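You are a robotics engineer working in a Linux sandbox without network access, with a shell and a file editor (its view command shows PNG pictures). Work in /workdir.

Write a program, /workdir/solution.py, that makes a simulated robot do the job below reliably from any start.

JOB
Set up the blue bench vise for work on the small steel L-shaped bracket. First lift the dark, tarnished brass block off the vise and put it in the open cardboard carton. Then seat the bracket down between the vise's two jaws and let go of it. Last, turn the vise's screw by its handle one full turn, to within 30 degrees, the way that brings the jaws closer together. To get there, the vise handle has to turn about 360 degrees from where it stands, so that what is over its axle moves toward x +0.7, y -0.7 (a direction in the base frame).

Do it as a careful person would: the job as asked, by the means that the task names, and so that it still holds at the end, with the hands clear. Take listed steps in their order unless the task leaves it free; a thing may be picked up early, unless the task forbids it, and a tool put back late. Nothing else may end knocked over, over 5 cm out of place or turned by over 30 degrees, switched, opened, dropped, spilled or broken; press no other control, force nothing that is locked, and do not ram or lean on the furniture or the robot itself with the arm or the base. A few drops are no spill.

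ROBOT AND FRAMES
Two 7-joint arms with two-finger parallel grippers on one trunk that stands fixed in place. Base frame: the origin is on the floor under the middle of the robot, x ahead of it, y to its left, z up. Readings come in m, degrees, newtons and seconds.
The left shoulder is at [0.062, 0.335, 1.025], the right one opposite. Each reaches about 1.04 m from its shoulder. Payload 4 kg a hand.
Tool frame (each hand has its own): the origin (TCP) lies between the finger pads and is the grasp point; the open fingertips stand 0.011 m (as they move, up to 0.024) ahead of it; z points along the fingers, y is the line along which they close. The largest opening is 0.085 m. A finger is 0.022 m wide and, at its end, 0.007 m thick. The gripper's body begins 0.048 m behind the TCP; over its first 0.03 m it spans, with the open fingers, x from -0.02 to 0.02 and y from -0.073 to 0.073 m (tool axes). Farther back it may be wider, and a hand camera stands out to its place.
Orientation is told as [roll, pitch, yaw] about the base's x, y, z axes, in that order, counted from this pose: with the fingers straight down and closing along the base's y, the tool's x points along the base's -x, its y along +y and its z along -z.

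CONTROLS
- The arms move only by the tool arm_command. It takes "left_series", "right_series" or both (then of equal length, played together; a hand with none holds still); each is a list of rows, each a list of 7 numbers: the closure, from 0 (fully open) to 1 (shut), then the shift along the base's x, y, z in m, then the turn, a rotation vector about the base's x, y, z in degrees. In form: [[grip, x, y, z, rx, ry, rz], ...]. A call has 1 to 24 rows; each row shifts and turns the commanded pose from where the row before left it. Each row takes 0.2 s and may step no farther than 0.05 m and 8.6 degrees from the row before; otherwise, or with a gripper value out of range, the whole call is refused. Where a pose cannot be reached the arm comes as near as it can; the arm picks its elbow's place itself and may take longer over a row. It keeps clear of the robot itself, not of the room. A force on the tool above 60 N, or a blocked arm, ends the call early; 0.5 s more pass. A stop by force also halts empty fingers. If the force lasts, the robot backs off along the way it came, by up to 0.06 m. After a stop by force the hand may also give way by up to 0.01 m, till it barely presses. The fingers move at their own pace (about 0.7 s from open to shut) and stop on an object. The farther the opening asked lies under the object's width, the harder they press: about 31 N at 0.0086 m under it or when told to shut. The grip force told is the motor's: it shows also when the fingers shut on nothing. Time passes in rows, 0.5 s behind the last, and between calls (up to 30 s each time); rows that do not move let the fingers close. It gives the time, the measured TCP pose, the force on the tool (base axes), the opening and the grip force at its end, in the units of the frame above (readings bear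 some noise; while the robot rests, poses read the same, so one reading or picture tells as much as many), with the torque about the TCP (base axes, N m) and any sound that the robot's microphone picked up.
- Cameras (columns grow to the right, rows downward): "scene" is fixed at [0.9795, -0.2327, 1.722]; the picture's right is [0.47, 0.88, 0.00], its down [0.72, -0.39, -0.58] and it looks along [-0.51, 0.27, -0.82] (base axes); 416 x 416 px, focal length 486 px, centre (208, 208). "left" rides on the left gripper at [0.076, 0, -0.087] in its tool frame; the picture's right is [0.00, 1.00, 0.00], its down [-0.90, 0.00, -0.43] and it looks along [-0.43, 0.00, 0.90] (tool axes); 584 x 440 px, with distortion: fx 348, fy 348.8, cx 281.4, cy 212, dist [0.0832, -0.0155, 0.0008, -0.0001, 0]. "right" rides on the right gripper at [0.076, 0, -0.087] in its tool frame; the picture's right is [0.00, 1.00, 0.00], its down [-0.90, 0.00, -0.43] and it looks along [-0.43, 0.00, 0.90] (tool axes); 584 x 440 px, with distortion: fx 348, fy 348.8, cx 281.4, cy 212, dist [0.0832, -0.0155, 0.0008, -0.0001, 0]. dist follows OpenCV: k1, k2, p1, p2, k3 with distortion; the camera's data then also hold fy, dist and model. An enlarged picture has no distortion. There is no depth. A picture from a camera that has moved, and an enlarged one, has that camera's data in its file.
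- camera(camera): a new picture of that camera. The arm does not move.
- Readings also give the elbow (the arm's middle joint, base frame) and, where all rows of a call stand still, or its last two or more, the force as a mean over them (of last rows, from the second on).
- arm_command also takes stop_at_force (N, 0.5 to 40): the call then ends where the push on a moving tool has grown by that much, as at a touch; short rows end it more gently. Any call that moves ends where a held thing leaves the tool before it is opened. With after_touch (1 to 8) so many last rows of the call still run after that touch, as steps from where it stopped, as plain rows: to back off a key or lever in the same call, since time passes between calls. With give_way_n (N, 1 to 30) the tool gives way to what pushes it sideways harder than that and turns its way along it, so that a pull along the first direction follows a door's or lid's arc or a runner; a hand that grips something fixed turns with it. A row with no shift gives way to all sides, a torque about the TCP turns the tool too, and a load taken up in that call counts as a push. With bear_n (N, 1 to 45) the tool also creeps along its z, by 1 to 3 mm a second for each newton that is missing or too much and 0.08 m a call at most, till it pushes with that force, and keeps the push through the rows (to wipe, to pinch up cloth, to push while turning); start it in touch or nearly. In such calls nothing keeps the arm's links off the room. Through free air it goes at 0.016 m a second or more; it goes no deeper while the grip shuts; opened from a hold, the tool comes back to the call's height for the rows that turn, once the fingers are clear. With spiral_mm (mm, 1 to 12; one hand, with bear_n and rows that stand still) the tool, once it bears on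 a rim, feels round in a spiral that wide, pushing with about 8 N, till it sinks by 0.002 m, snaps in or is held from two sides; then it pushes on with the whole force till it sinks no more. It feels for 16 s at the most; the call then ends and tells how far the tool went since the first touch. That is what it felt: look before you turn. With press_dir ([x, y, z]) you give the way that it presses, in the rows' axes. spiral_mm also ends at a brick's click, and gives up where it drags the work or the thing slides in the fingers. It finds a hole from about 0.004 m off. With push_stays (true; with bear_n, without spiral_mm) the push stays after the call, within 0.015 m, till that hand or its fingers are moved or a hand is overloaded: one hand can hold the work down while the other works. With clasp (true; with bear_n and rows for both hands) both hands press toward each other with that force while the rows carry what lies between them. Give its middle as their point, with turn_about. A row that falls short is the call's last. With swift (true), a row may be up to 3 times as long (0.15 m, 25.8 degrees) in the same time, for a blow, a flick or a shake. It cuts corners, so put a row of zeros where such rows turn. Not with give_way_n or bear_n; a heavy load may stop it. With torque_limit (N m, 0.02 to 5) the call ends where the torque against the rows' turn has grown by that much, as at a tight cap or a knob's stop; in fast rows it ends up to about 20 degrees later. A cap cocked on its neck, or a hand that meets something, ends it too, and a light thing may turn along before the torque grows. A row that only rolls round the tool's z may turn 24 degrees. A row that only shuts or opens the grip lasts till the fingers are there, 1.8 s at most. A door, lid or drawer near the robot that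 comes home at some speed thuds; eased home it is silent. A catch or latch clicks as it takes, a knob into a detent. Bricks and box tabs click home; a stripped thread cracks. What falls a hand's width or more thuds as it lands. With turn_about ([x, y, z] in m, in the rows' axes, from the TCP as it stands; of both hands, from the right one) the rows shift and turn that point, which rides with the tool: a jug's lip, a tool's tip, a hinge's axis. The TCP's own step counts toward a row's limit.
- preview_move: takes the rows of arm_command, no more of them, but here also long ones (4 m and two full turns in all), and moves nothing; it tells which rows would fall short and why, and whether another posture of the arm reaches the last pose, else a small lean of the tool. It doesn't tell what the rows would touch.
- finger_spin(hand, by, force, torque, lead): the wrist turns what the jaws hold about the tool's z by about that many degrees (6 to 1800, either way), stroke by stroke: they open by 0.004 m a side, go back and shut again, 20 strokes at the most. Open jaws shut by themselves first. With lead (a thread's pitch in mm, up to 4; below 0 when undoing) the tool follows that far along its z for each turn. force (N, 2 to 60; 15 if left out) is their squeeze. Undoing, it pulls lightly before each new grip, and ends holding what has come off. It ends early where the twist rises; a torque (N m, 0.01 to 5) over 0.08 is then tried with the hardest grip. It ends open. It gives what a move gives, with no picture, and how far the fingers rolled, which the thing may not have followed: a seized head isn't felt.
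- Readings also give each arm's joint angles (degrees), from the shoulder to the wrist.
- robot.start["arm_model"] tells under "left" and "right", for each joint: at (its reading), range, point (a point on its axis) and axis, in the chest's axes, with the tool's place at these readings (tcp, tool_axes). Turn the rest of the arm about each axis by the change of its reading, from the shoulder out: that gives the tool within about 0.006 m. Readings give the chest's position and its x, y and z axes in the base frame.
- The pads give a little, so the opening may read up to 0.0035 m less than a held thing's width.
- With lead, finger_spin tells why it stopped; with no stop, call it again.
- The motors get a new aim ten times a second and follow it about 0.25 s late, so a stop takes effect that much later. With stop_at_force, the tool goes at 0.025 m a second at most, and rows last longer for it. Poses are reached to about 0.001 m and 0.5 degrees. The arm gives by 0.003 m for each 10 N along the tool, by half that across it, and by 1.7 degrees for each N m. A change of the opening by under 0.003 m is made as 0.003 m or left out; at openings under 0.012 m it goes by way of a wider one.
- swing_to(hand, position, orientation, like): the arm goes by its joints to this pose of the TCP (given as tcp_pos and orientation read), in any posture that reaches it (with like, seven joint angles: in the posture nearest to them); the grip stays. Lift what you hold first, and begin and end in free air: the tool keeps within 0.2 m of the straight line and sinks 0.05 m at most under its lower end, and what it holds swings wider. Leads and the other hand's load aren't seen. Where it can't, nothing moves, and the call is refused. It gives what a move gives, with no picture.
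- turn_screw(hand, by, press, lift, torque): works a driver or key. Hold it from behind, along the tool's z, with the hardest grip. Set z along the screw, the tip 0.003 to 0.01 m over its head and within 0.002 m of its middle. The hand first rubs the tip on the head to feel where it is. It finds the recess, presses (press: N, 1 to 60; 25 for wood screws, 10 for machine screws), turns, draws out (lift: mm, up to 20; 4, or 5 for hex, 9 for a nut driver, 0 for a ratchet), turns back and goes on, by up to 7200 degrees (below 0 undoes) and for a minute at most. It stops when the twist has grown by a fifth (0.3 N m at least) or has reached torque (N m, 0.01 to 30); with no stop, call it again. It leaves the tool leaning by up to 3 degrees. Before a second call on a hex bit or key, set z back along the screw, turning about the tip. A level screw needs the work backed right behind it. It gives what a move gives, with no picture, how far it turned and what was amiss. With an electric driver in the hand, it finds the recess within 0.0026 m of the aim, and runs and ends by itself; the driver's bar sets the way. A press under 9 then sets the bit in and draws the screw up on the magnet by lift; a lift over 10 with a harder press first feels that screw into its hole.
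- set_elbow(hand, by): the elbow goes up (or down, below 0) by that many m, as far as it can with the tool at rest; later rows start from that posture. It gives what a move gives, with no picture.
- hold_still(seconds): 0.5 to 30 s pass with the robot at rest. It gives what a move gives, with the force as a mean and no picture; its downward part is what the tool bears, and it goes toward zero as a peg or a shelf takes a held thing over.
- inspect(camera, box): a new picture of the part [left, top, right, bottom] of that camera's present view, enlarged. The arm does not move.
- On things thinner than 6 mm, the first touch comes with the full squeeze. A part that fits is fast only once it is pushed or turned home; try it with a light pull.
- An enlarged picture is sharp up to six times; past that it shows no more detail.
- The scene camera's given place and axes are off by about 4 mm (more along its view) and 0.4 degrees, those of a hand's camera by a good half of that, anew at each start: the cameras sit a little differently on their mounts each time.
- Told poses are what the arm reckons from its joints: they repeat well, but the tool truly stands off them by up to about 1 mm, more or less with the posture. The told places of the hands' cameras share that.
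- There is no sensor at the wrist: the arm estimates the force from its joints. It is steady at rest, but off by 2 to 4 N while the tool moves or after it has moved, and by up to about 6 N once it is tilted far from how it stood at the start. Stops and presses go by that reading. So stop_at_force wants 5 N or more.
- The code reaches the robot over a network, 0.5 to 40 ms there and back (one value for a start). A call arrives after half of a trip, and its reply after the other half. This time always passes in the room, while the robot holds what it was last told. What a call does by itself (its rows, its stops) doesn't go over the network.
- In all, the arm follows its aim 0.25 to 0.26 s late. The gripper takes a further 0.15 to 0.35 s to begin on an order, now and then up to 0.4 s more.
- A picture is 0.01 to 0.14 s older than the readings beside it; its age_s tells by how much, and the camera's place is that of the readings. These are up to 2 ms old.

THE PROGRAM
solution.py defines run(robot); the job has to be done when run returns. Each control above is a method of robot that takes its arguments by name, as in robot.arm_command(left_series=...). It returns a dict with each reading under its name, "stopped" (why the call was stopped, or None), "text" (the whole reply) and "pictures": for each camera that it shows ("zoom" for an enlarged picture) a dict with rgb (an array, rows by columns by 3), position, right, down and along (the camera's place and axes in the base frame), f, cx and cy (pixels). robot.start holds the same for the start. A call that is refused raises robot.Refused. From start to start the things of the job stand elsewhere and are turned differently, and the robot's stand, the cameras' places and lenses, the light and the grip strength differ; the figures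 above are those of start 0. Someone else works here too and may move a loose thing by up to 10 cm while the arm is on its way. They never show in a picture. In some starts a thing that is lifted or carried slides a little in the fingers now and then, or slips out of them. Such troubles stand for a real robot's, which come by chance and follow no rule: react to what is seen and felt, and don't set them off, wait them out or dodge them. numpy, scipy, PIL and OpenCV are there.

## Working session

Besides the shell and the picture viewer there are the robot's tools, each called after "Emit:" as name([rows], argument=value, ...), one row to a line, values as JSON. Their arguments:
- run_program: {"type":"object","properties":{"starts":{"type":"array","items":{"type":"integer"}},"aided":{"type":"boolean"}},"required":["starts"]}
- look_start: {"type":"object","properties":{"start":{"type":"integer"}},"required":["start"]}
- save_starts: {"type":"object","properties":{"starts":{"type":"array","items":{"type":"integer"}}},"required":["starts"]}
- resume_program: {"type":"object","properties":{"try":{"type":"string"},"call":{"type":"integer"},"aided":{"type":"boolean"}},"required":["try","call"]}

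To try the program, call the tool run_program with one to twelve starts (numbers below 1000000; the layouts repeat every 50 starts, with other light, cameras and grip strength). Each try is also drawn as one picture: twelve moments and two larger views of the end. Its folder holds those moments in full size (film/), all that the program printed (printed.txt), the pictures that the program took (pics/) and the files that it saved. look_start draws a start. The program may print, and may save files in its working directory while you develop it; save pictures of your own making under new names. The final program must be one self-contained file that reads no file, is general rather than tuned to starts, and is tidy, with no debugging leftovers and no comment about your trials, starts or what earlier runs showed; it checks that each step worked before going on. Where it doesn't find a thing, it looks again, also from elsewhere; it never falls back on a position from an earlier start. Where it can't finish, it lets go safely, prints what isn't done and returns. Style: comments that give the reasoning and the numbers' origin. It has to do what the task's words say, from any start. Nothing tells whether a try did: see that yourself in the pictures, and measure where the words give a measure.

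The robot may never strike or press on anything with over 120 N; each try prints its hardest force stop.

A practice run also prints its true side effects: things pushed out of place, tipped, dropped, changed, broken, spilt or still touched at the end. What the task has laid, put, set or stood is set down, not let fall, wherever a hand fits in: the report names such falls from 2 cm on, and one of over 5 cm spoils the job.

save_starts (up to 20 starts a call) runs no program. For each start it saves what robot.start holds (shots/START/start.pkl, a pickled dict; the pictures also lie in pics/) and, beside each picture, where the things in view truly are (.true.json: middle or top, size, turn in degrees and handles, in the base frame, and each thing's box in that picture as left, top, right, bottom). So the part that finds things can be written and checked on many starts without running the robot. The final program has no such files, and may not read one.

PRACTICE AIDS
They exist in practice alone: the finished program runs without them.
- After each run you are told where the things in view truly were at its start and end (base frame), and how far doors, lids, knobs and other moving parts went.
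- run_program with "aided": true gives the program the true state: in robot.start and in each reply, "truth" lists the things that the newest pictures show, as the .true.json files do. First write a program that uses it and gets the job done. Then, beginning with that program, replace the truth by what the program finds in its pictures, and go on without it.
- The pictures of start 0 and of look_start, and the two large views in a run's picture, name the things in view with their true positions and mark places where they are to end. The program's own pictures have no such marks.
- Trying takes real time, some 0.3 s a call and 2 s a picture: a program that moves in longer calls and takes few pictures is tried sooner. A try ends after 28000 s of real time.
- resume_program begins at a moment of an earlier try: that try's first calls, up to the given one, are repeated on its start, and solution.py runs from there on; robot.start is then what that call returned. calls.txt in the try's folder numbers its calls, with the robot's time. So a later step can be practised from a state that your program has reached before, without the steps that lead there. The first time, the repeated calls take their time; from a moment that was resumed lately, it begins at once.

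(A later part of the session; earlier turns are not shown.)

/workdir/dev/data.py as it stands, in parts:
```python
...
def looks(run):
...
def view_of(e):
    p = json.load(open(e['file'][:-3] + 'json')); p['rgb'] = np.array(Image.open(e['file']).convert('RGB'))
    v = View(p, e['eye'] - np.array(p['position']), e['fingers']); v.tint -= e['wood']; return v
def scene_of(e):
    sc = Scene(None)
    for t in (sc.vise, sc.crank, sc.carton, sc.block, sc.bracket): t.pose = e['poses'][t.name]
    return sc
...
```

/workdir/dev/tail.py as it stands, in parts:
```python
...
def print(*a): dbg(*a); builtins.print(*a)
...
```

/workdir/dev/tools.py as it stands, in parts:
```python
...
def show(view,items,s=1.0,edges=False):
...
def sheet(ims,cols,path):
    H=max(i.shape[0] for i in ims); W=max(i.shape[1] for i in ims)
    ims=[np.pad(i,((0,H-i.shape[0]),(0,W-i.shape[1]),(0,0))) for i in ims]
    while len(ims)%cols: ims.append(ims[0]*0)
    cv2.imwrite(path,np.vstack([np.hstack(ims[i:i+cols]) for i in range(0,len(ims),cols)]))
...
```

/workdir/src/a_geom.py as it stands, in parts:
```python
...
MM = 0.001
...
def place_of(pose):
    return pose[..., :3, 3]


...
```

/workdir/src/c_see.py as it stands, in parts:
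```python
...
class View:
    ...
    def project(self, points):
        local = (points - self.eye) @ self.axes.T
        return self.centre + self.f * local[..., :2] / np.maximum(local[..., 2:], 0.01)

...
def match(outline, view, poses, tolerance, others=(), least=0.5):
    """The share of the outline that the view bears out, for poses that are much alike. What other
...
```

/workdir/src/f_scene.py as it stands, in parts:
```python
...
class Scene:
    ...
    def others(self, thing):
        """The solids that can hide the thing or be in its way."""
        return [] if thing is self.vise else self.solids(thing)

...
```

```bash
cd /workdir; grep -v '^   #' runs/009_start14/debug.txt | cut -c1-170 | sed -n 1,62p; ls runs/009_start14/pics | sed -n 1,60p | tr '\n' ' '
```

```text
  search vise in #6 scene 0.7s 0.57 err [-6.1 -3.8 -2.8] [ 0.   0.  -0.4] tiltNone up [0. 0. 1.]
  search vise in #7 scene zoom 0.7s 0.64 err [-5.2 -0.2 -7.1] [ 0.   0.  -0.4] tiltNone up [0. 0. 1.]
  search carton in #8 scene 1.0s 0.56 err [-5.5  0.6 -7.1] [0.  0.  1.1] tilt0 up [0. 0. 1.]
  search carton in #9 scene zoom 0.6s 0.60 err [-5.6  0.4 -7.1] [0.  0.  0.6] tilt0 up [0. 0. 1.]
  search block in #10 scene 0.3s 0.67 err [-5.5 -0.7 -7.1] [ 0.   0.  -0.5] tilt0 up [0. 0. 1.]
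  search block in #11 scene zoom 0.4s 0.91 err [-5.4  0.7 -7.1] [ 0.   0.  -0.5] tilt0 up [0. 0. 1.]
  search bracket in #12 scene 3.0s 0.48 err [294.1 672.1 -12.6] [ 44.9 -84.4  58.9] tilt0 up [1. 0. 0.]
  search bracket in #13 scene zoom 1.3s 0.53 err [308.4 523.5  -7.1] [  0.    0.  -18.6] tilt0 up [0. 0. 1.]
  search bracket in #14 scene zoom 1.1s 0.55 err [112.3 326.2 -18.2] [-132.7   24.9   -0.6] tilt0 up [ 0.  -0.7 -0.7]
  search bracket in #15 scene zoom 1.2s 0.32 err [298.6 770.9 -18.2] [-129.3   39.5   -6.8] tilt0 up [ 0.  -0.7 -0.7]
  search bracket in #16 scene zoom 0.8s 0.48 err [-106.9   47.6   97.4] [ 80.6  55.9 -69.6] tilt0 up [1. 0. 0.]
  !!WRONG bracket scene #16 345 mm 135 deg
  search vise in #19 right 0.7s 0.58 err [1.1 0.9 0.2] [ 0.  0. -0.] tiltNone up [0. 0. 1.]
  search carton in #22 right 0.9s 0.56 err [0.4 1.4 0.2] [0.  0.  0.6] tilt0 up [0. 0. 1.]
  !!MISSED carton right #22
  search carton in #26 scene 1.1s 0.62 err [-7.3 -6.7  0.2] [0.  0.  0.3] tilt0 up [0. 0. 1.]
  search carton in #27 scene zoom 0.6s 0.70 err [-7.3 -6.3  0.2] [0.  0.  0.1] tilt0 up [0. 0. 1.]
  search carton in #31 right 0.9s 0.62 err [0.3 1.6 0.2] [0.  0.  0.4] tilt0 up [0. 0. 1.]
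  search block in #34 right 0.4s 0.47 err [31.1  2.2 21.2] [-0.3 90.   0.3] tilt0 up [0. 1. 0.]
  search block in #35 right zoom 0.4s 0.54 err [  5.5   0.7 -17.8] [ 0.1 90.  -0.1] tilt0 up [0. 1. 0.]
  !!MISSED block right #35
  search block in #38 scene 0.3s 0.65 err [-6.9 -6.4  0.2] [0.  0.  1.1] tilt0 up [0. 0. 1.]
  search block in #39 scene zoom 0.3s 0.88 err [-6.7 -5.7  0.2] [ 0.   0.  -0.5] tilt0 up [0. 0. 1.]
  search block in #42 right 0.4s 0.66 err [1.2 1.4 0.2] [0.  0.  1.3] tilt0 up [0. 0. 1.]
  search block in #43 right zoom 0.4s 0.88 err [1.4 1.4 0.2] [ 0.   0.  -0.2] tilt0 up [0. 0. 1.]
  plan 4s [] r w28 c0.0 lean10@90 tilt0 deep15 | r w28 c0.2 lean10@119 tilt0 deep15 |
  search block in #46 right 0.4s 0.72 err [1.  1.4 0.2] [ 0.   0.  -1.3] tilt0 up [0. 0. 1.]
  advance short 0.4
  picked w28.1
  in hand 0.79 best 0.80 block err [1.3 0.7 0.2] [-0.1 -0.3 -0.3] tilt0 up [-0. -0.  1.] moved [-0. -0. -0.] [-0. -0.  0.]
  search carton in #54 right 0.9s 0.57 err [-0.1  2.5  0.2] [0.  0.  0.4] tilt0 up [0. 0. 1.]
  confirm carton True 0.59 err [-0.1  2.5  0.2] [0.  0.  0.4] tilt0 up [0. 0. 1.]
  placing 1s r w28 c0.2 lean10@118 tilt0 deep15 detour 0.01
  advance short 1.3
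  advance short 16.0
  search block in #61 right 0.4s 0.86 err [-0.9  1.5 -3.8] [ 0.   0.  -0.9] tilt0 up [0. 0. 1.]
  search block in #62 right zoom 0.4s 0.91 err [-0.2  2.  -0.8] [0.  0.  0.2] tilt0 up [0. 0. 1.]
  search carton in #61 right 0.9s 0.62 err [-0.1  2.3  0.2] [ 0.   0.  -0.6] tilt0 up [0. 0. 1.]
  confirm carton True 0.62 err [-0.1  2.3  0.2] [ 0.   0.  -0.6] tilt0 up [0. 0. 1.]
  search bracket in #65 right 1.5s 0.68 err [122.  308.1 -10.9] [-90.7 107.9 -37.5] tilt0 up [ 0.  -0.7 -0.7]
  search bracket in #66 right zoom 0.9s 0.75 err [133.6 308.9 -10.9] [-91.2 107.4 -37.2] tilt0 up [ 0.  -0.7 -0.7]
  !!WRONG bracket right #66 337 mm 146 deg
  plan 8s [] r w14 c4.5 lean33@90 tilt45 deep4 | r w14 c5.9 lean75@10 tilt15 deep4 |
  plan 5s ['source'] r w2 c0.1 lean9@23 tilt0 deep14 | r w2 c0.0 lean6@87 tilt2 deep14 |
  plan 12s ['afterwards'] r w14 c6.7 lean21@98 tilt45 deep5 | r w14 c64.3 lean134@127 tilt22 deep5 |
  search bracket in #69 right 1.8s 0.67 err [160.1 298.6 -10.9] [-133.7   18.7    2. ] tilt0 up [ 0.  -0.7 -0.7]
  search bracket in #70 right zoom 0.8s 0.56 err [158.2 305.5 -10.9] [-134.8    9.1    6. ] tilt0 up [ 0.  -0.7 -0.7]
  search bracket in #71 right zoom 0.7s 0.68 err [103.8 314.9 -10.9] [-95.  103.2 -35.3] tilt0 up [ 0.  -0.7 -0.7]
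  !!WRONG bracket right #71 332 mm 145 deg
Trying again: the bracket lies otherwise than it seemed.
  search bracket in #72 right 1.8s 0.68 err [160.1 299.2 -10.9] [-133.8   17.8    2.4] tilt0 up [ 0.  -0.7 -0.7]
  search bracket in #73 right zoom 0.8s 0.56 err [158.2 305.5 -10.9] [-134.8    9.1    6. ] tilt0 up [ 0.  -0.7 -0.7]
  search bracket in #74 right zoom 0.6s 0.77 err [159.5 364.6   0.2] [  0.    0.  -80.2] tilt0 up [0. 0. 1.]
  !!WRONG bracket right #74 398 mm 80 deg
  plan 4s [] r w14 c4.6 lean33@91 tilt0 deep13 | r w14 c1.5 lean18@90 tilt15 deep13 |
  plan 5s ['source'] r w2 c0.2 lean13@56 tilt0 deep13 | r w2 c0.1 lean10@92 tilt3 deep13 |
  plan 6s ['afterwards'] r w14 c4.2 lean36@90 tilt0 deep13 | r w14 c0.8 lean32@27 tilt5 deep13 |
  search bracket in #77 right 1.7s 0.59 err [164.4 366.7 -10.9] [-134.8    9.1    6. ] tilt0 up [ 0.  -0.7 -0.7]
  search bracket in #78 right zoom 0.6s 0.80 err [156.7 360.1   0.2] [89.8 -7.9  7.9] tilt0 up [0. 0. 1.]
  !!WRONG bracket right #78 393 mm 90 deg
Trying again: the bracket lies otherwise than it seemed.
  search bracket in #79 right 1.6s 0.59 err [152.6 362.5   0.2] [ 0.  0. 10.] tilt0 up [0. 0. 1.]
000_left.json 000_left.png 000_right.json 000_right.png 000_scene.json 000_scene.png 008_scene.json 008_scene.png 009_zoom.json 009_zoom.png 010_scene.json 010_scene.png 011_zoom.json 011_zoom.png 012_scene.json 012_scene.png 013_zoom.json 013_zoom.png 014_scene.json 014_scene.png 015_zoom.json 015_zoom.png 016_zoom.json 016_zoom.png 017_zoom.json 017_zoom.png 019_zoom.json 019_zoom.png 023_right.json 023_right.png 026_right.json 026_right.png 032_scene.json 032_scene.png 033_zoom.json 033_zoom.png 038_right.json 038_right.png 042_right.json 042_right.png 043_zoom.json 043_zoom.png 047_scene.json 047_scene.png 048_zoom.json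 048_zoom.png 052_right.json 052_right.png 053_zoom.json 053_zoom.png 057_right.json 057_right.png 067_right.json 067_right.png 077_right.json 077_right.png 078_zoom.json 078_zoom.png 082_right.json 082_right.png 
```

```bash
cd /workdir; n=$(grep -n 'Trying' runs/009_start16/debug.txt | head -1 | cut -d: -f1); cut -c1-250 runs/009_start16/debug.txt | sed -n "$((n-34)),$((n+16))p"
```

```text
  plan 5s [] l w2 c0.4 lean23@-21 tilt0 deep12 | l w2 c4.4 lean34@26 tilt22 deep12 |
  plan 5s ['source'] r w2 c0.9 lean28@69 tilt1 deep10 | r w2 c1.2 lean26@76 tilt6 deep10 |
  plan 6s ['afterwards'] l w2 c0.0 lean9@-21 tilt0 deep15 | l w2 c0.1 lean9@77 tilt0 deep15 |
   #61 r n24 g0.00  t144.5 p[ 343.4 -255.3 1159.4] w85.2 F[ 0.   2.1 -1. ] q[ 82 -17  52  94  11  90 -41] e1.43  
   #62 r n16 g0.00  t148.3 p[ 270.6 -587.9 1223. ] w85.2 F[ 1.2  2.8 -0.7] q[ 66 -26  76  71  28 113 -30] e1.41  
   #64 l n24 g0.00  t153.8 p[ 469.   309.4 1078. ] w85.2 F[ 0.  -0.9 -1.3] q[  1  11   6  89 -10  77  73] e1.44  
   #65 l n4 g0.00  t155.1 p[468.4 309.3 980.5] w85.2 F[-0.2 -0.7 -1.1] q[  0  15   6 102 -12  60  77] e1.43  
  search bracket in #66 left 0.7s 0.84 err [-1.6  0.1 -1.5] [ 0.   0.  -0.2] tilt0 up [0. 0. 1.]
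  search bracket in #67 left zoom 0.6s 0.95 err [-0.6  0.3 -1.5] [ 0.   0.  -0.1] tilt0 up [0. 0. 1.]
   #68 l n1 g0.76  t158.4 p[468.6 309.4 980.7] w19.5 F[ 0.4 -0.9 -0.7] q[  0  15   6 102 -12  60  77] e1.43  
   #69 l n1 g0.76  t159.2 p[470.  307.7 980.9] w19.5 F[ 0.2 -0.3 -1.2] q[  1  15   5 102 -12  60  76] e1.43  
   #70 l n13 g0.76 S7 t162.3 p[468.6 307.6 920. ] w19.5 F[ 1.3  0.1 -0.5] q[  2  20   7 109 -15  49  80] e1.42  
  advance short 0.9
   #71 l n1 g1.00  t163.4 p[468.2 307.4 920.7] w2.1 F[ 1.1 -0.7  0. ] q[  2  20   7 109 -15  50  80] e1.42  
   #72 l n6 g1.00 S20 t166.4 p[468.  307.4 980.8] w2.1 F[ 0.2 -0.4 -1.1] q[  2  15   7 103 -12  60  77] e1.43  
  picked w2.1
   #74 l n23 g1.00  t171.7 p[714.8 142.6 981.3] w2.1 F[ 0.3 -0.5 -0.2] q[ 25  53  20  37  -9  85 -46] e1.28  
  in hand 0.45 best 0.57 bracket err [ 0.  -0.5 -0.8] [-0.1 -0.1 -0.3] tilt0 up [ 0. -0.  1.] moved [-0.  0. -0.] [ 0.  0. -0.]
  placing 0s l w2 c0.0 lean9@77 tilt0 deep15 detour 0.00
   #76 l n1 g1.00  t173.1 p[714.3 142.3 980.8] w2.1 F[-0.2  0.3 -0.9] q[ 25  53  20  37  -9  85 -46] e1.28  
   #77 l n11 g1.00 S7 t175.8 p[713.8 143.8 925.6] w2.1 F[ 0.9  0.2 -1. ] q[ 26  54  20  46  -9  76 -46] e1.27  
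  advance short 1.7
   #78 l n14 g1.00 S7 t178.2 p[714.3 143.3 920.8] w2.1 F[ 0.1 -0.9 -0.1] q[ 26  54  20  46  -9  75 -46] e1.27 stopped in row 9 (left hand): the force on the tool changed by as much as was asked; the c 
  advance short 15.2
   #79 l n1 g0.84  t179.3 p[714.3 143.3 920.7] w14.1 F[ 0.3 -1.  -0.8] q[ 26  54  20  46  -9  75 -46] e1.27  
   #80 l n6 g0.84 S20 t182.2 p[714.1 143.6 980.8] w14.1 F[ 0.4  0.  -2.2] q[ 25  53  20  37  -9  85 -46] e1.28  
   #81 l n1 g0.00  t183.8 p[714.2 143.7 980.6] w85.2 F[ 0.4  0.  -2.3] q[ 25  53  20  37  -9  85 -46] e1.28  
  search bracket in #82 left 0.9s 0.73 err [ 0.1 -2.1 -1.5] [ 0.   0.  -1.6] tilt0 up [0. 0. 1.]
  search bracket in #83 left zoom 0.6s 0.97 err [ 0.3 -1.9 -1.5] [ 0.   0.  -0.5] tilt0 up [0. 0. 1.]
  plan 4s [] r w2 c0.8 lean28@77 tilt0 deep10 | r w2 c1.2 lean26@72 tilt8 deep10 |
   #85 l n24 g0.00  t195.1 p[ 353.3  504.6 1200.8] w85.2 F[ 1.2  0.1 -1.1] q[  0   3  33  76  -2 100 -13] e1.44  
   #86 l n7 g0.00  t197.0 p[ 271.1  585.9 1226.4] w85.2 F[ 0.2  0.4 -0.8] q[-13   4  42  70  -3 107   5] e1.44  
   #88 r n24 g0.00  t203.3 p[ 540.6 -143.8 1078. ] w85.2 F[ 0.3  2.9 -0.1] q[151 -28 108  86  31  68 -44] e1.40  
   #89 r n16 g0.00  t206.6 p[ 633.5    6.2 1028.4] w85.2 F[-0.7  1.2 -1.9] q[175 -58  92  70  72  80 -50] e1.26  [('right hand out of reach, approached as far as the arm can', 'row 8 (row 8: joint 1 at its end (1 is at the shoulder); short by 0.014 m
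Trying again: the arm did not get where it was sent.
  search bracket in #90 right 0.9s 0.50 err [-1.4  3.6 -1.5] [0.  0.  0.3] tilt0 up [0. 0. 1.]
  search bracket in #91 right zoom 0.6s 0.76 err [-1.2  3.6 -1.5] [0.  0.  0.3] tilt0 up [0. 0. 1.]
  plan 4s [] r w2 c0.9 lean29@79 tilt0 deep10 | r w2 c1.2 lean26@72 tilt8 deep10 |
   preview: ['row 3, 4, 5, 6, 7, 8, 9 (row 3: joint 1 at its end (1 is at the shoulder); short by 0.024 m and 2.0 degrees; another posture of the arm reaches the last pose)']
   preview: ['row 1, 3, 4, 5, 6, 7, 8, 9 (row 1: joint 1 at its end (1 is at the shoulder); short by 0.018 m and 0.0 degrees; another posture of the arm reaches the last pose)']
   preview: ['row 7, 8, 9, 10, 11, 13, 14, 15 (row 7: joint 1 at its end (1 is at the shoulder); short by 0.01 m and 1.0 degrees; another posture of the arm reaches the last pose)']
   preview: ['row 7, 8, 9, 10, 11, 13, 14, 15 (row 7: joint 1 at its end (1 is at the shoulder); short by 0.012 m and 1.0 degrees; another posture of the arm reaches the last pose)']
   preview: ['row 7, 8, 9, 10, 11, 13, 14, 15 (row 7: joint 1 at its end (1 is at the shoulder); short by 0.013 m and 1.0 degrees; another posture of the arm reaches the last pose)']
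   preview: ['row 7, 8, 9, 10, 11, 13, 14, 15, 16 (row 7: joint 1 at its end (1 is at the shoulder); short by 0.016 m and 2.0 degrees; another posture of the arm reaches the last pose)']
   preview: ['ow 8, 9, 10, 11, 12, 14, 15, 16, 17 (row 8: joint 1 at its end (1 is at the shoulder); short by 0.021 m and 2.0 degrees; another posture of the arm reaches the last pose)']
   preview: [', 9, 10, 11, 12, 14, 15, 16, 17, 18 (row 8: joint 1 at its end (1 is at the shoulder); short by 0.023 m and 2.0 degrees; another posture of the arm reaches the last pose)']
   #100 r n11 g0.00  t214.4 p[ 633.5    6.2 1028.3] w85.2 F[-0.7  1.1 -1.9] q[175 -58  92  70  72  80 -50] e1.26  [('right hand out of reach, approached as far as the arm can', 'row 3 (row 3: joint 1 at its end (1 is at the shoulder); short by 0.024 
Trying again: the arm did not get where it was sent.
  search bracket in #101 right 0.9s 0.48 err [-1.2  3.8 -1.5] [ 0.   0.  -0.2] tilt0 up [0. 0. 1.]
  search bracket in #102 right zoom 0.6s 0.76 err [-1.2  3.6 -1.5] [0.  0.  0.3] tilt0 up [0. 0. 1.]
  plan 5s [] r w2 c1.0 lean31@78 tilt0 deep10 | r w2 c1.2 lean26@74 tilt8 deep10 |
```

```bash
cd /workdir; grep '^   #.* r n' runs/009_start16/debug.txt | cut -c1-125 | sed 's/F\[[^]]*\]//' | head -32; python - <<'EOF'
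import cv2,numpy as np,glob
fs=['runs/009_start14/pics/%s.png'%n for n in ('026_right','042_right','043_zoom','082_right')]+sorted(glob.glob('runs/009_start14/pics/08[3-9]_zoom.png'))[:1]+sorted(glob.glob('runs/009_start14/pics/09[4-9]_zoom.png'))[:1]
ims=[cv2.resize(cv2.imread(f),(500,377)) for f in fs]
while len(ims)<6: ims.append(ims[0]*0)
cv2.imwrite('dev/m.png',np.vstack([np.hstack(ims[:3]),np.hstack(ims[3:])])); print(fs)
EOF
```

```text
   #5 r n24 g0.00  t13.6 p[ 289.8 -484.2 1216.4] w85.2  q[ -7  -5  24  79   2 105  37] e1.44  
   #6 r n9 g0.00  t16.0 p[ 272.8 -587.3 1224.7] w85.2  q[-19   4  36  70  -2 107   4] e1.44  
   #18 r n24 g0.00  t34.8 p[ 642.8 -210.7 1130.2] w85.2  q[ 16  24  10  64  -6  72 -13] e1.41  
   #19 r n9 g0.00  t37.9 p[ 760.7  -91.3 1100.3] w85.2  q[22 44  7 37 -3 73 -9] e1.33  
   #22 r n21 g0.00  t44.6 p[ 497.6  221.4 1078. ] w85.2  q[ 57  44   6  38   4  80 -30] e1.32  
   #25 r n24 g0.00  t51.2 p[ 356.2 -286.9 1171. ] w85.2  q[ 36  -9  25  91   1  89 -33] e1.44  
   #26 r n15 g0.00  t54.7 p[ 273.2 -586.9 1224.6] w85.2  q[  8   7  70  70  -7 108  10] e1.44  
   #37 r n24 g0.00  t82.8 p[ 658.2 -214.4 1130.2] w85.2  q[ 24  30  40  60 -38  82  33] e1.39  
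   #38 r n9 g0.00  t85.1 p[ 780.4  -96.9 1100.3] w85.2  q[ 21  48  34  34 -45  78  42] e1.30  
   #40 r n1 g0.46  t87.0 p[ 780.4  -96.8 1100.3] w46.5  q[ 21  48  34  34 -45  78  42] e1.30  
   #41 r n1 g0.46  t87.8 p[ 781.2  -94.1 1099. ] w46.5  q[ 20  48  33  33 -45  79  42] e1.30  
   #42 r n13 g0.46 S7 t90.9 p[ 779.5  -93.  1039.5] w46.5  q[ 23  47  32  48 -45  67  50] e1.31  
   #43 r n1 g1.00  t92.7 p[ 779.5  -93.3 1039.3] w27.9  q[ 23  47  32  48 -45  67  50] e1.31  
   #44 r n7 g1.00 S20 t95.6 p[ 779.3  -94.4 1098.4] w27.9  q[ 21  48  34  36 -45  77  43] e1.31  
   #46 r n22 g1.00  t100.8 p[ 505.3  230.6 1038.3] w27.9  q[ 63  51  39  36 -32  83   6] e1.29  
   #48 r n1 g1.00  t103.1 p[ 505.3  229.1 1037.4] w27.9  q[ 63  51  39  36 -32  83   6] e1.29  
   #49 r n17 g1.00 S7 t107.1 p[505.1 229.2 955.1] w27.9  q[ 66  52  40  50 -33  70  10] e1.28  
   #50 r n16 g1.00 S7 t109.4 p[505.1 229.  949.2] w27.9  q[ 67  52  40  51 -33  69  11] e1.28 stopped in row
   #51 r n1 g0.58  t110.5 p[505.1 229.2 948.8] w36.3  q[ 67  52  40  51 -33  69  11] e1.28  
   #52 r n9 g0.58 S20 t114.7 p[ 504.7  228.8 1039.2] w36.3  q[ 63  51  39  36 -31  84   6] e1.29  
   #53 r n1 g0.00  t116.2 p[ 505.   229.  1038.5] w85.2  q[ 63  51  39  36 -31  84   6] e1.29  
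   #57 r n7 g0.00  t120.7 p[ 458.1  268.6 1057.7] w85.2  q[ 69  48  39  39 -30  79   5] e1.30  
   #61 r n24 g0.00  t144.5 p[ 343.4 -255.3 1159.4] w85.2  q[ 82 -17  52  94  11  90 -41] e1.43  
   #62 r n16 g0.00  t148.3 p[ 270.6 -587.9 1223. ] w85.2  q[ 66 -26  76  71  28 113 -30] e1.41  
   #88 r n24 g0.00  t203.3 p[ 540.6 -143.8 1078. ] w85.2  q[151 -28 108  86  31  68 -44] e1.40  
   #89 r n16 g0.00  t206.6 p[ 633.5    6.2 1028.4] w85.2  q[175 -58  92  70  72  80 -50] e1.26  [('right han
   #100 r n11 g0.00  t214.4 p[ 633.5    6.2 1028.3] w85.2  q[175 -58  92  70  72  80 -50] e1.26  [('right ha
   #111 r n11 g0.00  t223.0 p[ 634.3    7.1 1028. ] w85.2  q[176 -58  90  69  73  81 -50] e1.25  [('right ha
   #122 r n11 g0.00  t232.2 p[ 634.7    7.3 1028.3] w85.2  q[175 -58  90  70  74  80 -50] e1.25  [('right ha
   #133 r n11 g0.00  t241.9 p[ 636.5    7.8 1027.7] w85.2  q[175 -58  90  70  74  80 -50] e1.25  [('right ha
   #144 r n11 g0.00  t252.6 p[ 638.1    8.4 1028.1] w85.2  q[176 -59  91  69  74  80 -50] e1.25  [('right hand 
   #155 r n11 g0.00  t263.6 p[ 638.8    8.6 1027.7] w85.2  q[175 -59  91  70  74  80 -50] e1.25  [('right ha
['runs/009_start14/pics/026_right.png', 'runs/009_start14/pics/042_right.png', 'runs/009_start14/pics/043_zoom.png', 'runs/009_start14/pics/082_right.png', 'runs/009_start14/pics/083_zoom.png', 'runs/009_start14/pics/098_zoom.png']
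```

View /workdir/dev/m.png

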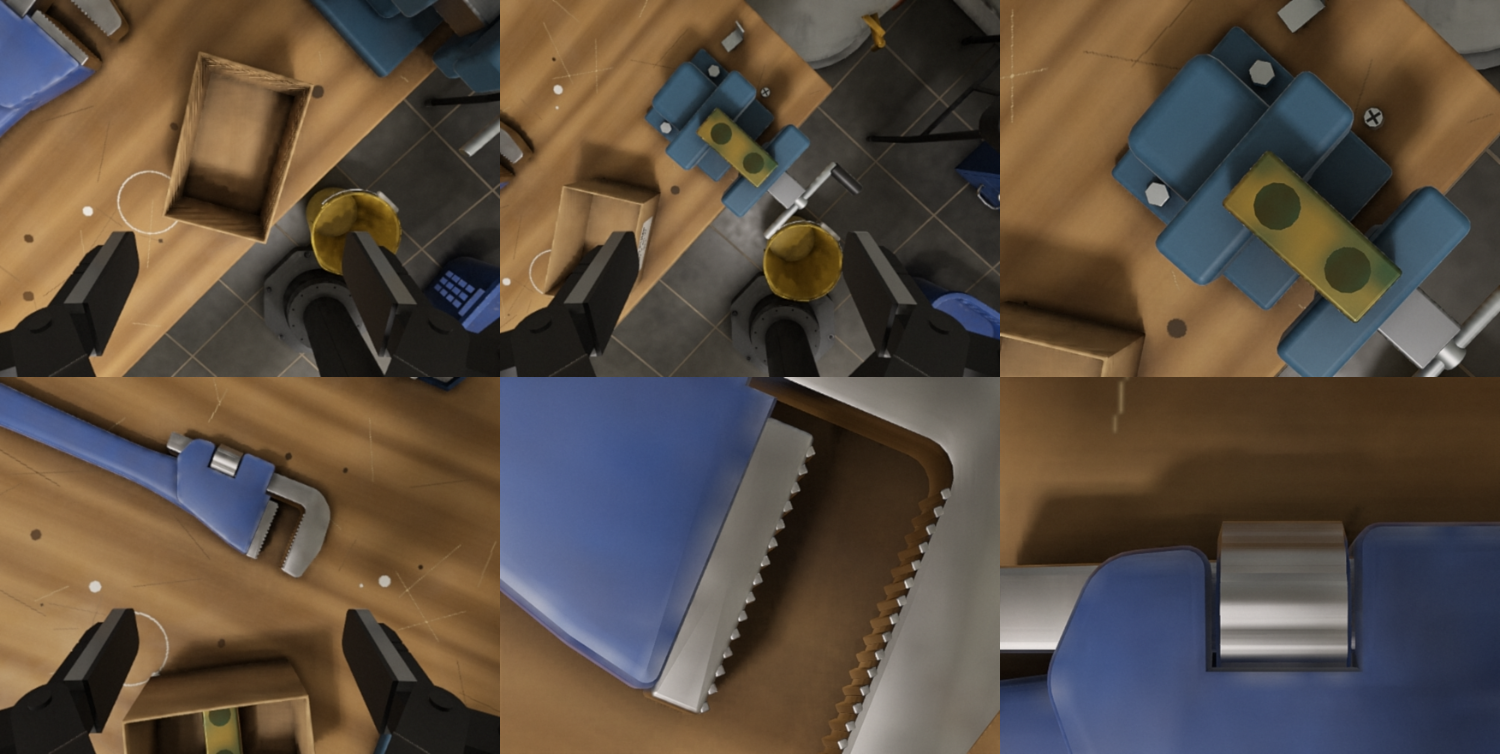

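```bash
cd /workdir; export OMP_NUM_THREADS=1; n=$(grep -n 'Trying' runs/009_start22/debug.txt | head -1 | cut -d: -f1); cut -c1-150 runs/009_start22/debug.txt | sed -n "$((n-10)),$((n+14))p"; grep -h 'crank\|confirm vise\|in hand' runs/009_start{1,22}/debug.txt | cut -c1-170; tail -22 runs/009_start22/debug.txt | cut -c1-125
cat > dev/t_parts.py <<'EOF'
import sys,glob
for f in sorted(glob.glob('src/*.py'))+['dev/tools.py','dev/data.py']: exec(open(f).read())
ims=[]
for run in sys.argv[1:]:
  for e in looks(run):
    if 'carton' in e['asked'] and e['camera']!='scene' and not e['held']:
        v=view_of(e); sc=scene_of(e); th=sc.carton; s,P=e['found']['carton'][0]; o=sc.others(th)+v.cover
        print(e['file'][5:],'%.2f edges %.2f'%(s,match(th.outline,v,P[None],.6*MM,o,.8)[0]))
        if s<0.65: c=v.project(place_of(P)).astype(int)*2; ims.append(np.pad(show(v,[(th.outline,P,o)],2,True),((260,260),(260,260),(0,0)))[c[1]:c[1]+520,c[0]:c[0]+520])
sheet(ims[:6],3,'dev/m.png')
EOF
python dev/t_parts.py runs/009_*
```

```text
  picked w28.4
   #59 r n22 g1.00  t112.9 p[ 640.5  137.8 1024.5] w28.4 F[-0.2 -1.1 -4.1] q[ 51  45  30  53 -27  60  14] e1.32  
  in hand 0.66 best 0.83 block err [5.  3.9 6.2] [-7.1  8.3 -0.8] tilt11 up [-0.   0.2  1. ] moved [ 0. -0. -0.] [0. 0. 0.]
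  search carton in #60 right 0.9s 0.61 err [1.2 2.1 0.4] [0.  0.  0.5] tilt0 up [0. 0. 1.]
  confirm carton True 0.75 err [1.1 2.1 0.4] [0.  0.  0.2] tilt0 up [0. 0. 1.]
  placing 1s r w28 c2.1 lean27@85 tilt11 deep29 detour 0.02
   #61 r n1 g1.00  t115.5 p[ 643.   140.  1024.2] w28.4 F[ 0.1  0.1 -4.3] q[ 50  46  30  51 -27  61  13] e1.31  
   #62 r n17 g1.00 S7 t117.9 p[643.6 140.  991.9] w27.9 F[ 0.3 -1.2 -4.7] q[ 51  47  29  55 -27  56  14] e1.31 stopped in row 9 (right hand): the forc
  advance short 47.8
   #63 r n4 g1.00 S20 t119.8 p[ 643.4  140.3 1026.8] w27.9 F[-0.5  0.1 -3.9] q[ 50  46  29  51 -26  61  13] e1.32  
Trying again: the block did not touch down where it should.
  placing 1s r w28 c3.1 lean27@85 tilt11 deep29 detour 0.01
   #65 r n5 g1.00  t122.1 p[ 642.4  140.8 1024.6] w27.9 F[-0.2 -1.7 -3.3] q[ 50  45  28  52 -26  60  13] e1.32  
  in hand 0.55 best 0.86 block err [ 1.2  1.2 -3.1] [-6.7  8.6  0.2] tilt17 up [0.  0.2 1. ] moved [-7.5 -0.   4.5] [ 0. -0. -0.]
  search carton in #66 right 1.1s 0.61 err [0.8 1.7 0.4] [0.  0.  0.4] tilt0 up [0. 0. 1.]
  confirm carton True 0.74 err [0.7 1.7 0.4] [0.  0.  0.2] tilt0 up [0. 0. 1.]
  placing 1s r w28 c1.8 lean32@85 tilt6 deep24 detour 0.09
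   #67 r n1 g1.00  t124.8 p[ 639.7  147.2 1029.9] w27.9 F[ 0.2 -1.1 -4.8] q[ 52  42  28  59 -26  51  14] e1.33  
   #68 r n17 g1.00 S7 t128.7 p[640.6 146.4 948.2] w27.9 F[-0.5 -0.5 -4.3] q[ 52  46  26  68 -29  39  19] e1.32  
  advance short 1.7
   #69 r n16 g1.00 S7 t131.1 p[639.4 147.5 941.2] w27.9 F[ 0.3 -2.1 -0.8] q[ 52  46  25  69 -30  37  19] e1.32 stopped in row 9 (right hand): the forc
  advance short 16.3
   #70 r n1 g0.58  t132.0 p[639.6 147.5 941.5] w36.3 F[ 1.4 -1.7 -0.1] q[ 52  46  25  69 -30  37  19] e1.32  
   #71 r n10 g0.58 S20 t136.1 p[ 639.   147.4 1031.4] w36.3 F[ 1.1  0.  -2. ] q[ 52  42  27  60 -26  50  14] e1.34  
   #72 r n1 g0.00  t137.8 p[ 639.3  146.9 1030.9] w85.1 F[ 1.3 -0.5 -1.1] q[ 52  42  27  59 -26  51  14] e1.34  
  in hand 0.59 best 0.78 block err [0.1 0.4 2.5] [-0.3 -0.1 -0.8] tilt2 up [ 0. -0.  1.] moved [ 0.  0. -0.] [ 0. -0. -0.]
  in hand 0.30 best 0.64 bracket err [1.  4.3 2.2] [-18.7   1.7  -0.1] tilt1 up [0.3 0.  0.9] moved [ 3.  -0.  -1.5] [ -0. -18.   0.]
  confirm vise True 0.69 err [1.8 0.6 0. ] [ 0.   0.  -0.2] tiltNone up [0. 0. 1.]
  confirm vise True 0.65 err [1.8 0.6 0. ] [ 0.   0.  -0.2] tiltNone up [0. 0. 1.]
  crank 0.73 0s lean 40 at -0.3 true 0.0
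  cranking left c4.0 z [ 0.   5.7 -8.2]
  cranking right c17.0 z [ 4.9  6.4 -5.9]
  crank 0.70 0s lean 41 at 357.4 true 357.1
  in hand 0.66 best 0.83 block err [5.  3.9 6.2] [-7.1  8.3 -0.8] tilt11 up [-0.   0.2  1. ] moved [ 0. -0. -0.] [0. 0. 0.]
  in hand 0.55 best 0.86 block err [ 1.2  1.2 -3.1] [-6.7  8.6  0.2] tilt17 up [0.  0.2 1. ] moved [-7.5 -0.   4.5] [ 0. -0. -0.]
  in hand 0.21 best 0.33 bracket err [-1.3 -0.7  1. ] [-0.8  2.9 -0.2] tilt3 up [-0.1  0.   1. ] moved [ 0. -0. -0.] [-0.  0. -0.]
  in hand 0.54 best 0.54 bracket err [0.9 1.7 3.8] [-7.  -7.4  0.3] tilt11 up [ 0.  -0.2  1. ] moved [ 0. -0. -0.] [-0. -0. -0.]
  confirm vise True 0.64 err [1.  1.9 0.4] [ 0.   0.  -0.4] tiltNone up [0. 0. 1.]
  confirm vise True 0.67 err [1.  1.9 0.4] [ 0.   0.  -0.4] tiltNone up [0. 0. 1.]
  crank 0.77 0s lean 37 at -0.3 true 0.0
  cranking left c74.5 z [ 4.9  6.4 -5.9]
  cranking right c3.9 z [ 0.   5.7 -8.2]
  crank 0.76 0s lean 38 at 351.4 true 352.0
  cranking left c74.5 z [ 4.9  6.4 -5.9]
  cranking right c3.9 z [ 0.   5.7 -8.2]
   #132 r n20 g0.00  t289.9 p[ 792.7 -302.   976.7] w85.1 F[ 0.7 -1.6 -1.9] q[ -8  47   3  58 -36  58  69] e1.31  
   #133 r n1 g0.53  t291.2 p[ 792.7 -302.   976.9] w40.5 F[ 0.7 -1.6 -2. ] q[ -8  47   3  58 -36  58  69] e1.31  
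   #134 r n13 g0.53 S7 t294.3 p[ 816.5 -277.   926.9] w40.5 F[-0.5 -1.  -0.8] q[ -5  53   4  56 -38  54  69] e1.28  
  advance short 0.9
   #135 r n1 g1.00  t295.9 p[ 817.5 -278.2  926.9] w15.6 F[ 2.5 -1.8 -0.4] q[ -5  53   4  55 -38  54  69] e1.28  
   #136 r n12 g1.00 S35 t298.8 p[ 803.2 -264.1  878.5] w15.2 F[15.5 -7.1  0. ] q[ -5  54   1  63 -40  46  74] e1.27  
   #137 r n12 g1.00 S35 t302.0 p[ 753.5 -215.   879.2] w15.2 F[ 0.1 -7.1 -1.1] q[ -1  47  -1  77 -40  37  74] e1.31  
   #138 r n12 g1.00 S35 t304.9 p[ 739.8 -200.3  921.7] w15.6 F[ -1.8 -11.5  -3. ] q[  2  43   2  77 -40  41  70] e1.33  
   #139 r n12 g1.00 S35 t308.1 p[ 754.5 -213.   973.1] w15.6 F[-15.4  -7.6  -8.1] q[  1  42   4  69 -36  50  65] e1.34  
   #140 r n12 g1.00 S35 t311.2 p[ 801.1 -252.5  981.8] w16.1 F[-15.3  -6.8  -0.2] q[ -3  47   4  57 -36  56  65] e1.31  
   #141 r n12 g1.00 S35 t314.4 p[ 822.5 -272.1  935.9] w15.6 F[-11.3  -6.1   5.1] q[ -5  53   3  54 -37  54  68] e1.28  
   #142 r n1 g0.53  t315.9 p[ 822.5 -272.2  935.9] w40.0 F[ 0.4 -1.7 -0.9] q[ -5  53   3  54 -37  54  69] e1.28  
   #143 r n6 g0.53 S20 t318.8 p[ 801.5 -293.5  979. ] w40.0 F[ 0.8 -0.9 -1.6] q[ -7  47   3  57 -36  56  68] e1.31  
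   #144 r n1 g0.00  t320.3 p[ 801.4 -293.5  979.2] w84.7 F[ 0.8 -1.  -1.7] q[ -7  47   3  57 -36  56  68] e1.31  
   #146 r n20 g0.00  t325.2 p[ 723.2 -261.6 1059.3] w84.7 F[ 0.2 -1.7 -1. ] q[ 23  35  39  66 -35  64 -65] e1.36  
  crank 0.76 0s lean 38 at 351.4 true 352.0
Done: the block is in the carton, the bracket in the vise, and the screw turned.
   #149 r n24 g0.00  t330.9 p[ 309.1 -560.5 1210.5] w84.7 F[ 0.4 -0.7 -0.6] q[  0   4  50  74  -5 103  -4] e1.44  
   #150 r n4 g0.00  t332.2 p[ 271.9 -587.4 1225.2] w84.7 F[ 0.7 -0.9 -0.5] q[ -5   5  53  70  -4 107   6] e1.44  
END real 1074s cpu 87s calls 150 pictures 43 robot 332.2s elbow 1.19 force 19
009_start1/pics/025_left.png 0.78 edges 0.78
009_start1/pics/054_left.png 0.71 edges 0.71
009_start14/pics/026_right.png 0.56 edges 0.75
009_start14/pics/038_right.png 0.62 edges 0.73
009_start14/pics/077_right.png 0.62 edges 0.62
009_start16/pics/028_right.png 0.74 edges 0.74
009_start16/pics/069_right.png 0.71 edges 0.71
009_start22/pics/031_right.png 0.56 edges 0.75
009_start22/pics/044_left.png 0.53 edges 0.70
009_start22/pics/048_left.png 0.59 edges 0.78
009_start22/pics/090_right.png 0.69 edges 0.72
```

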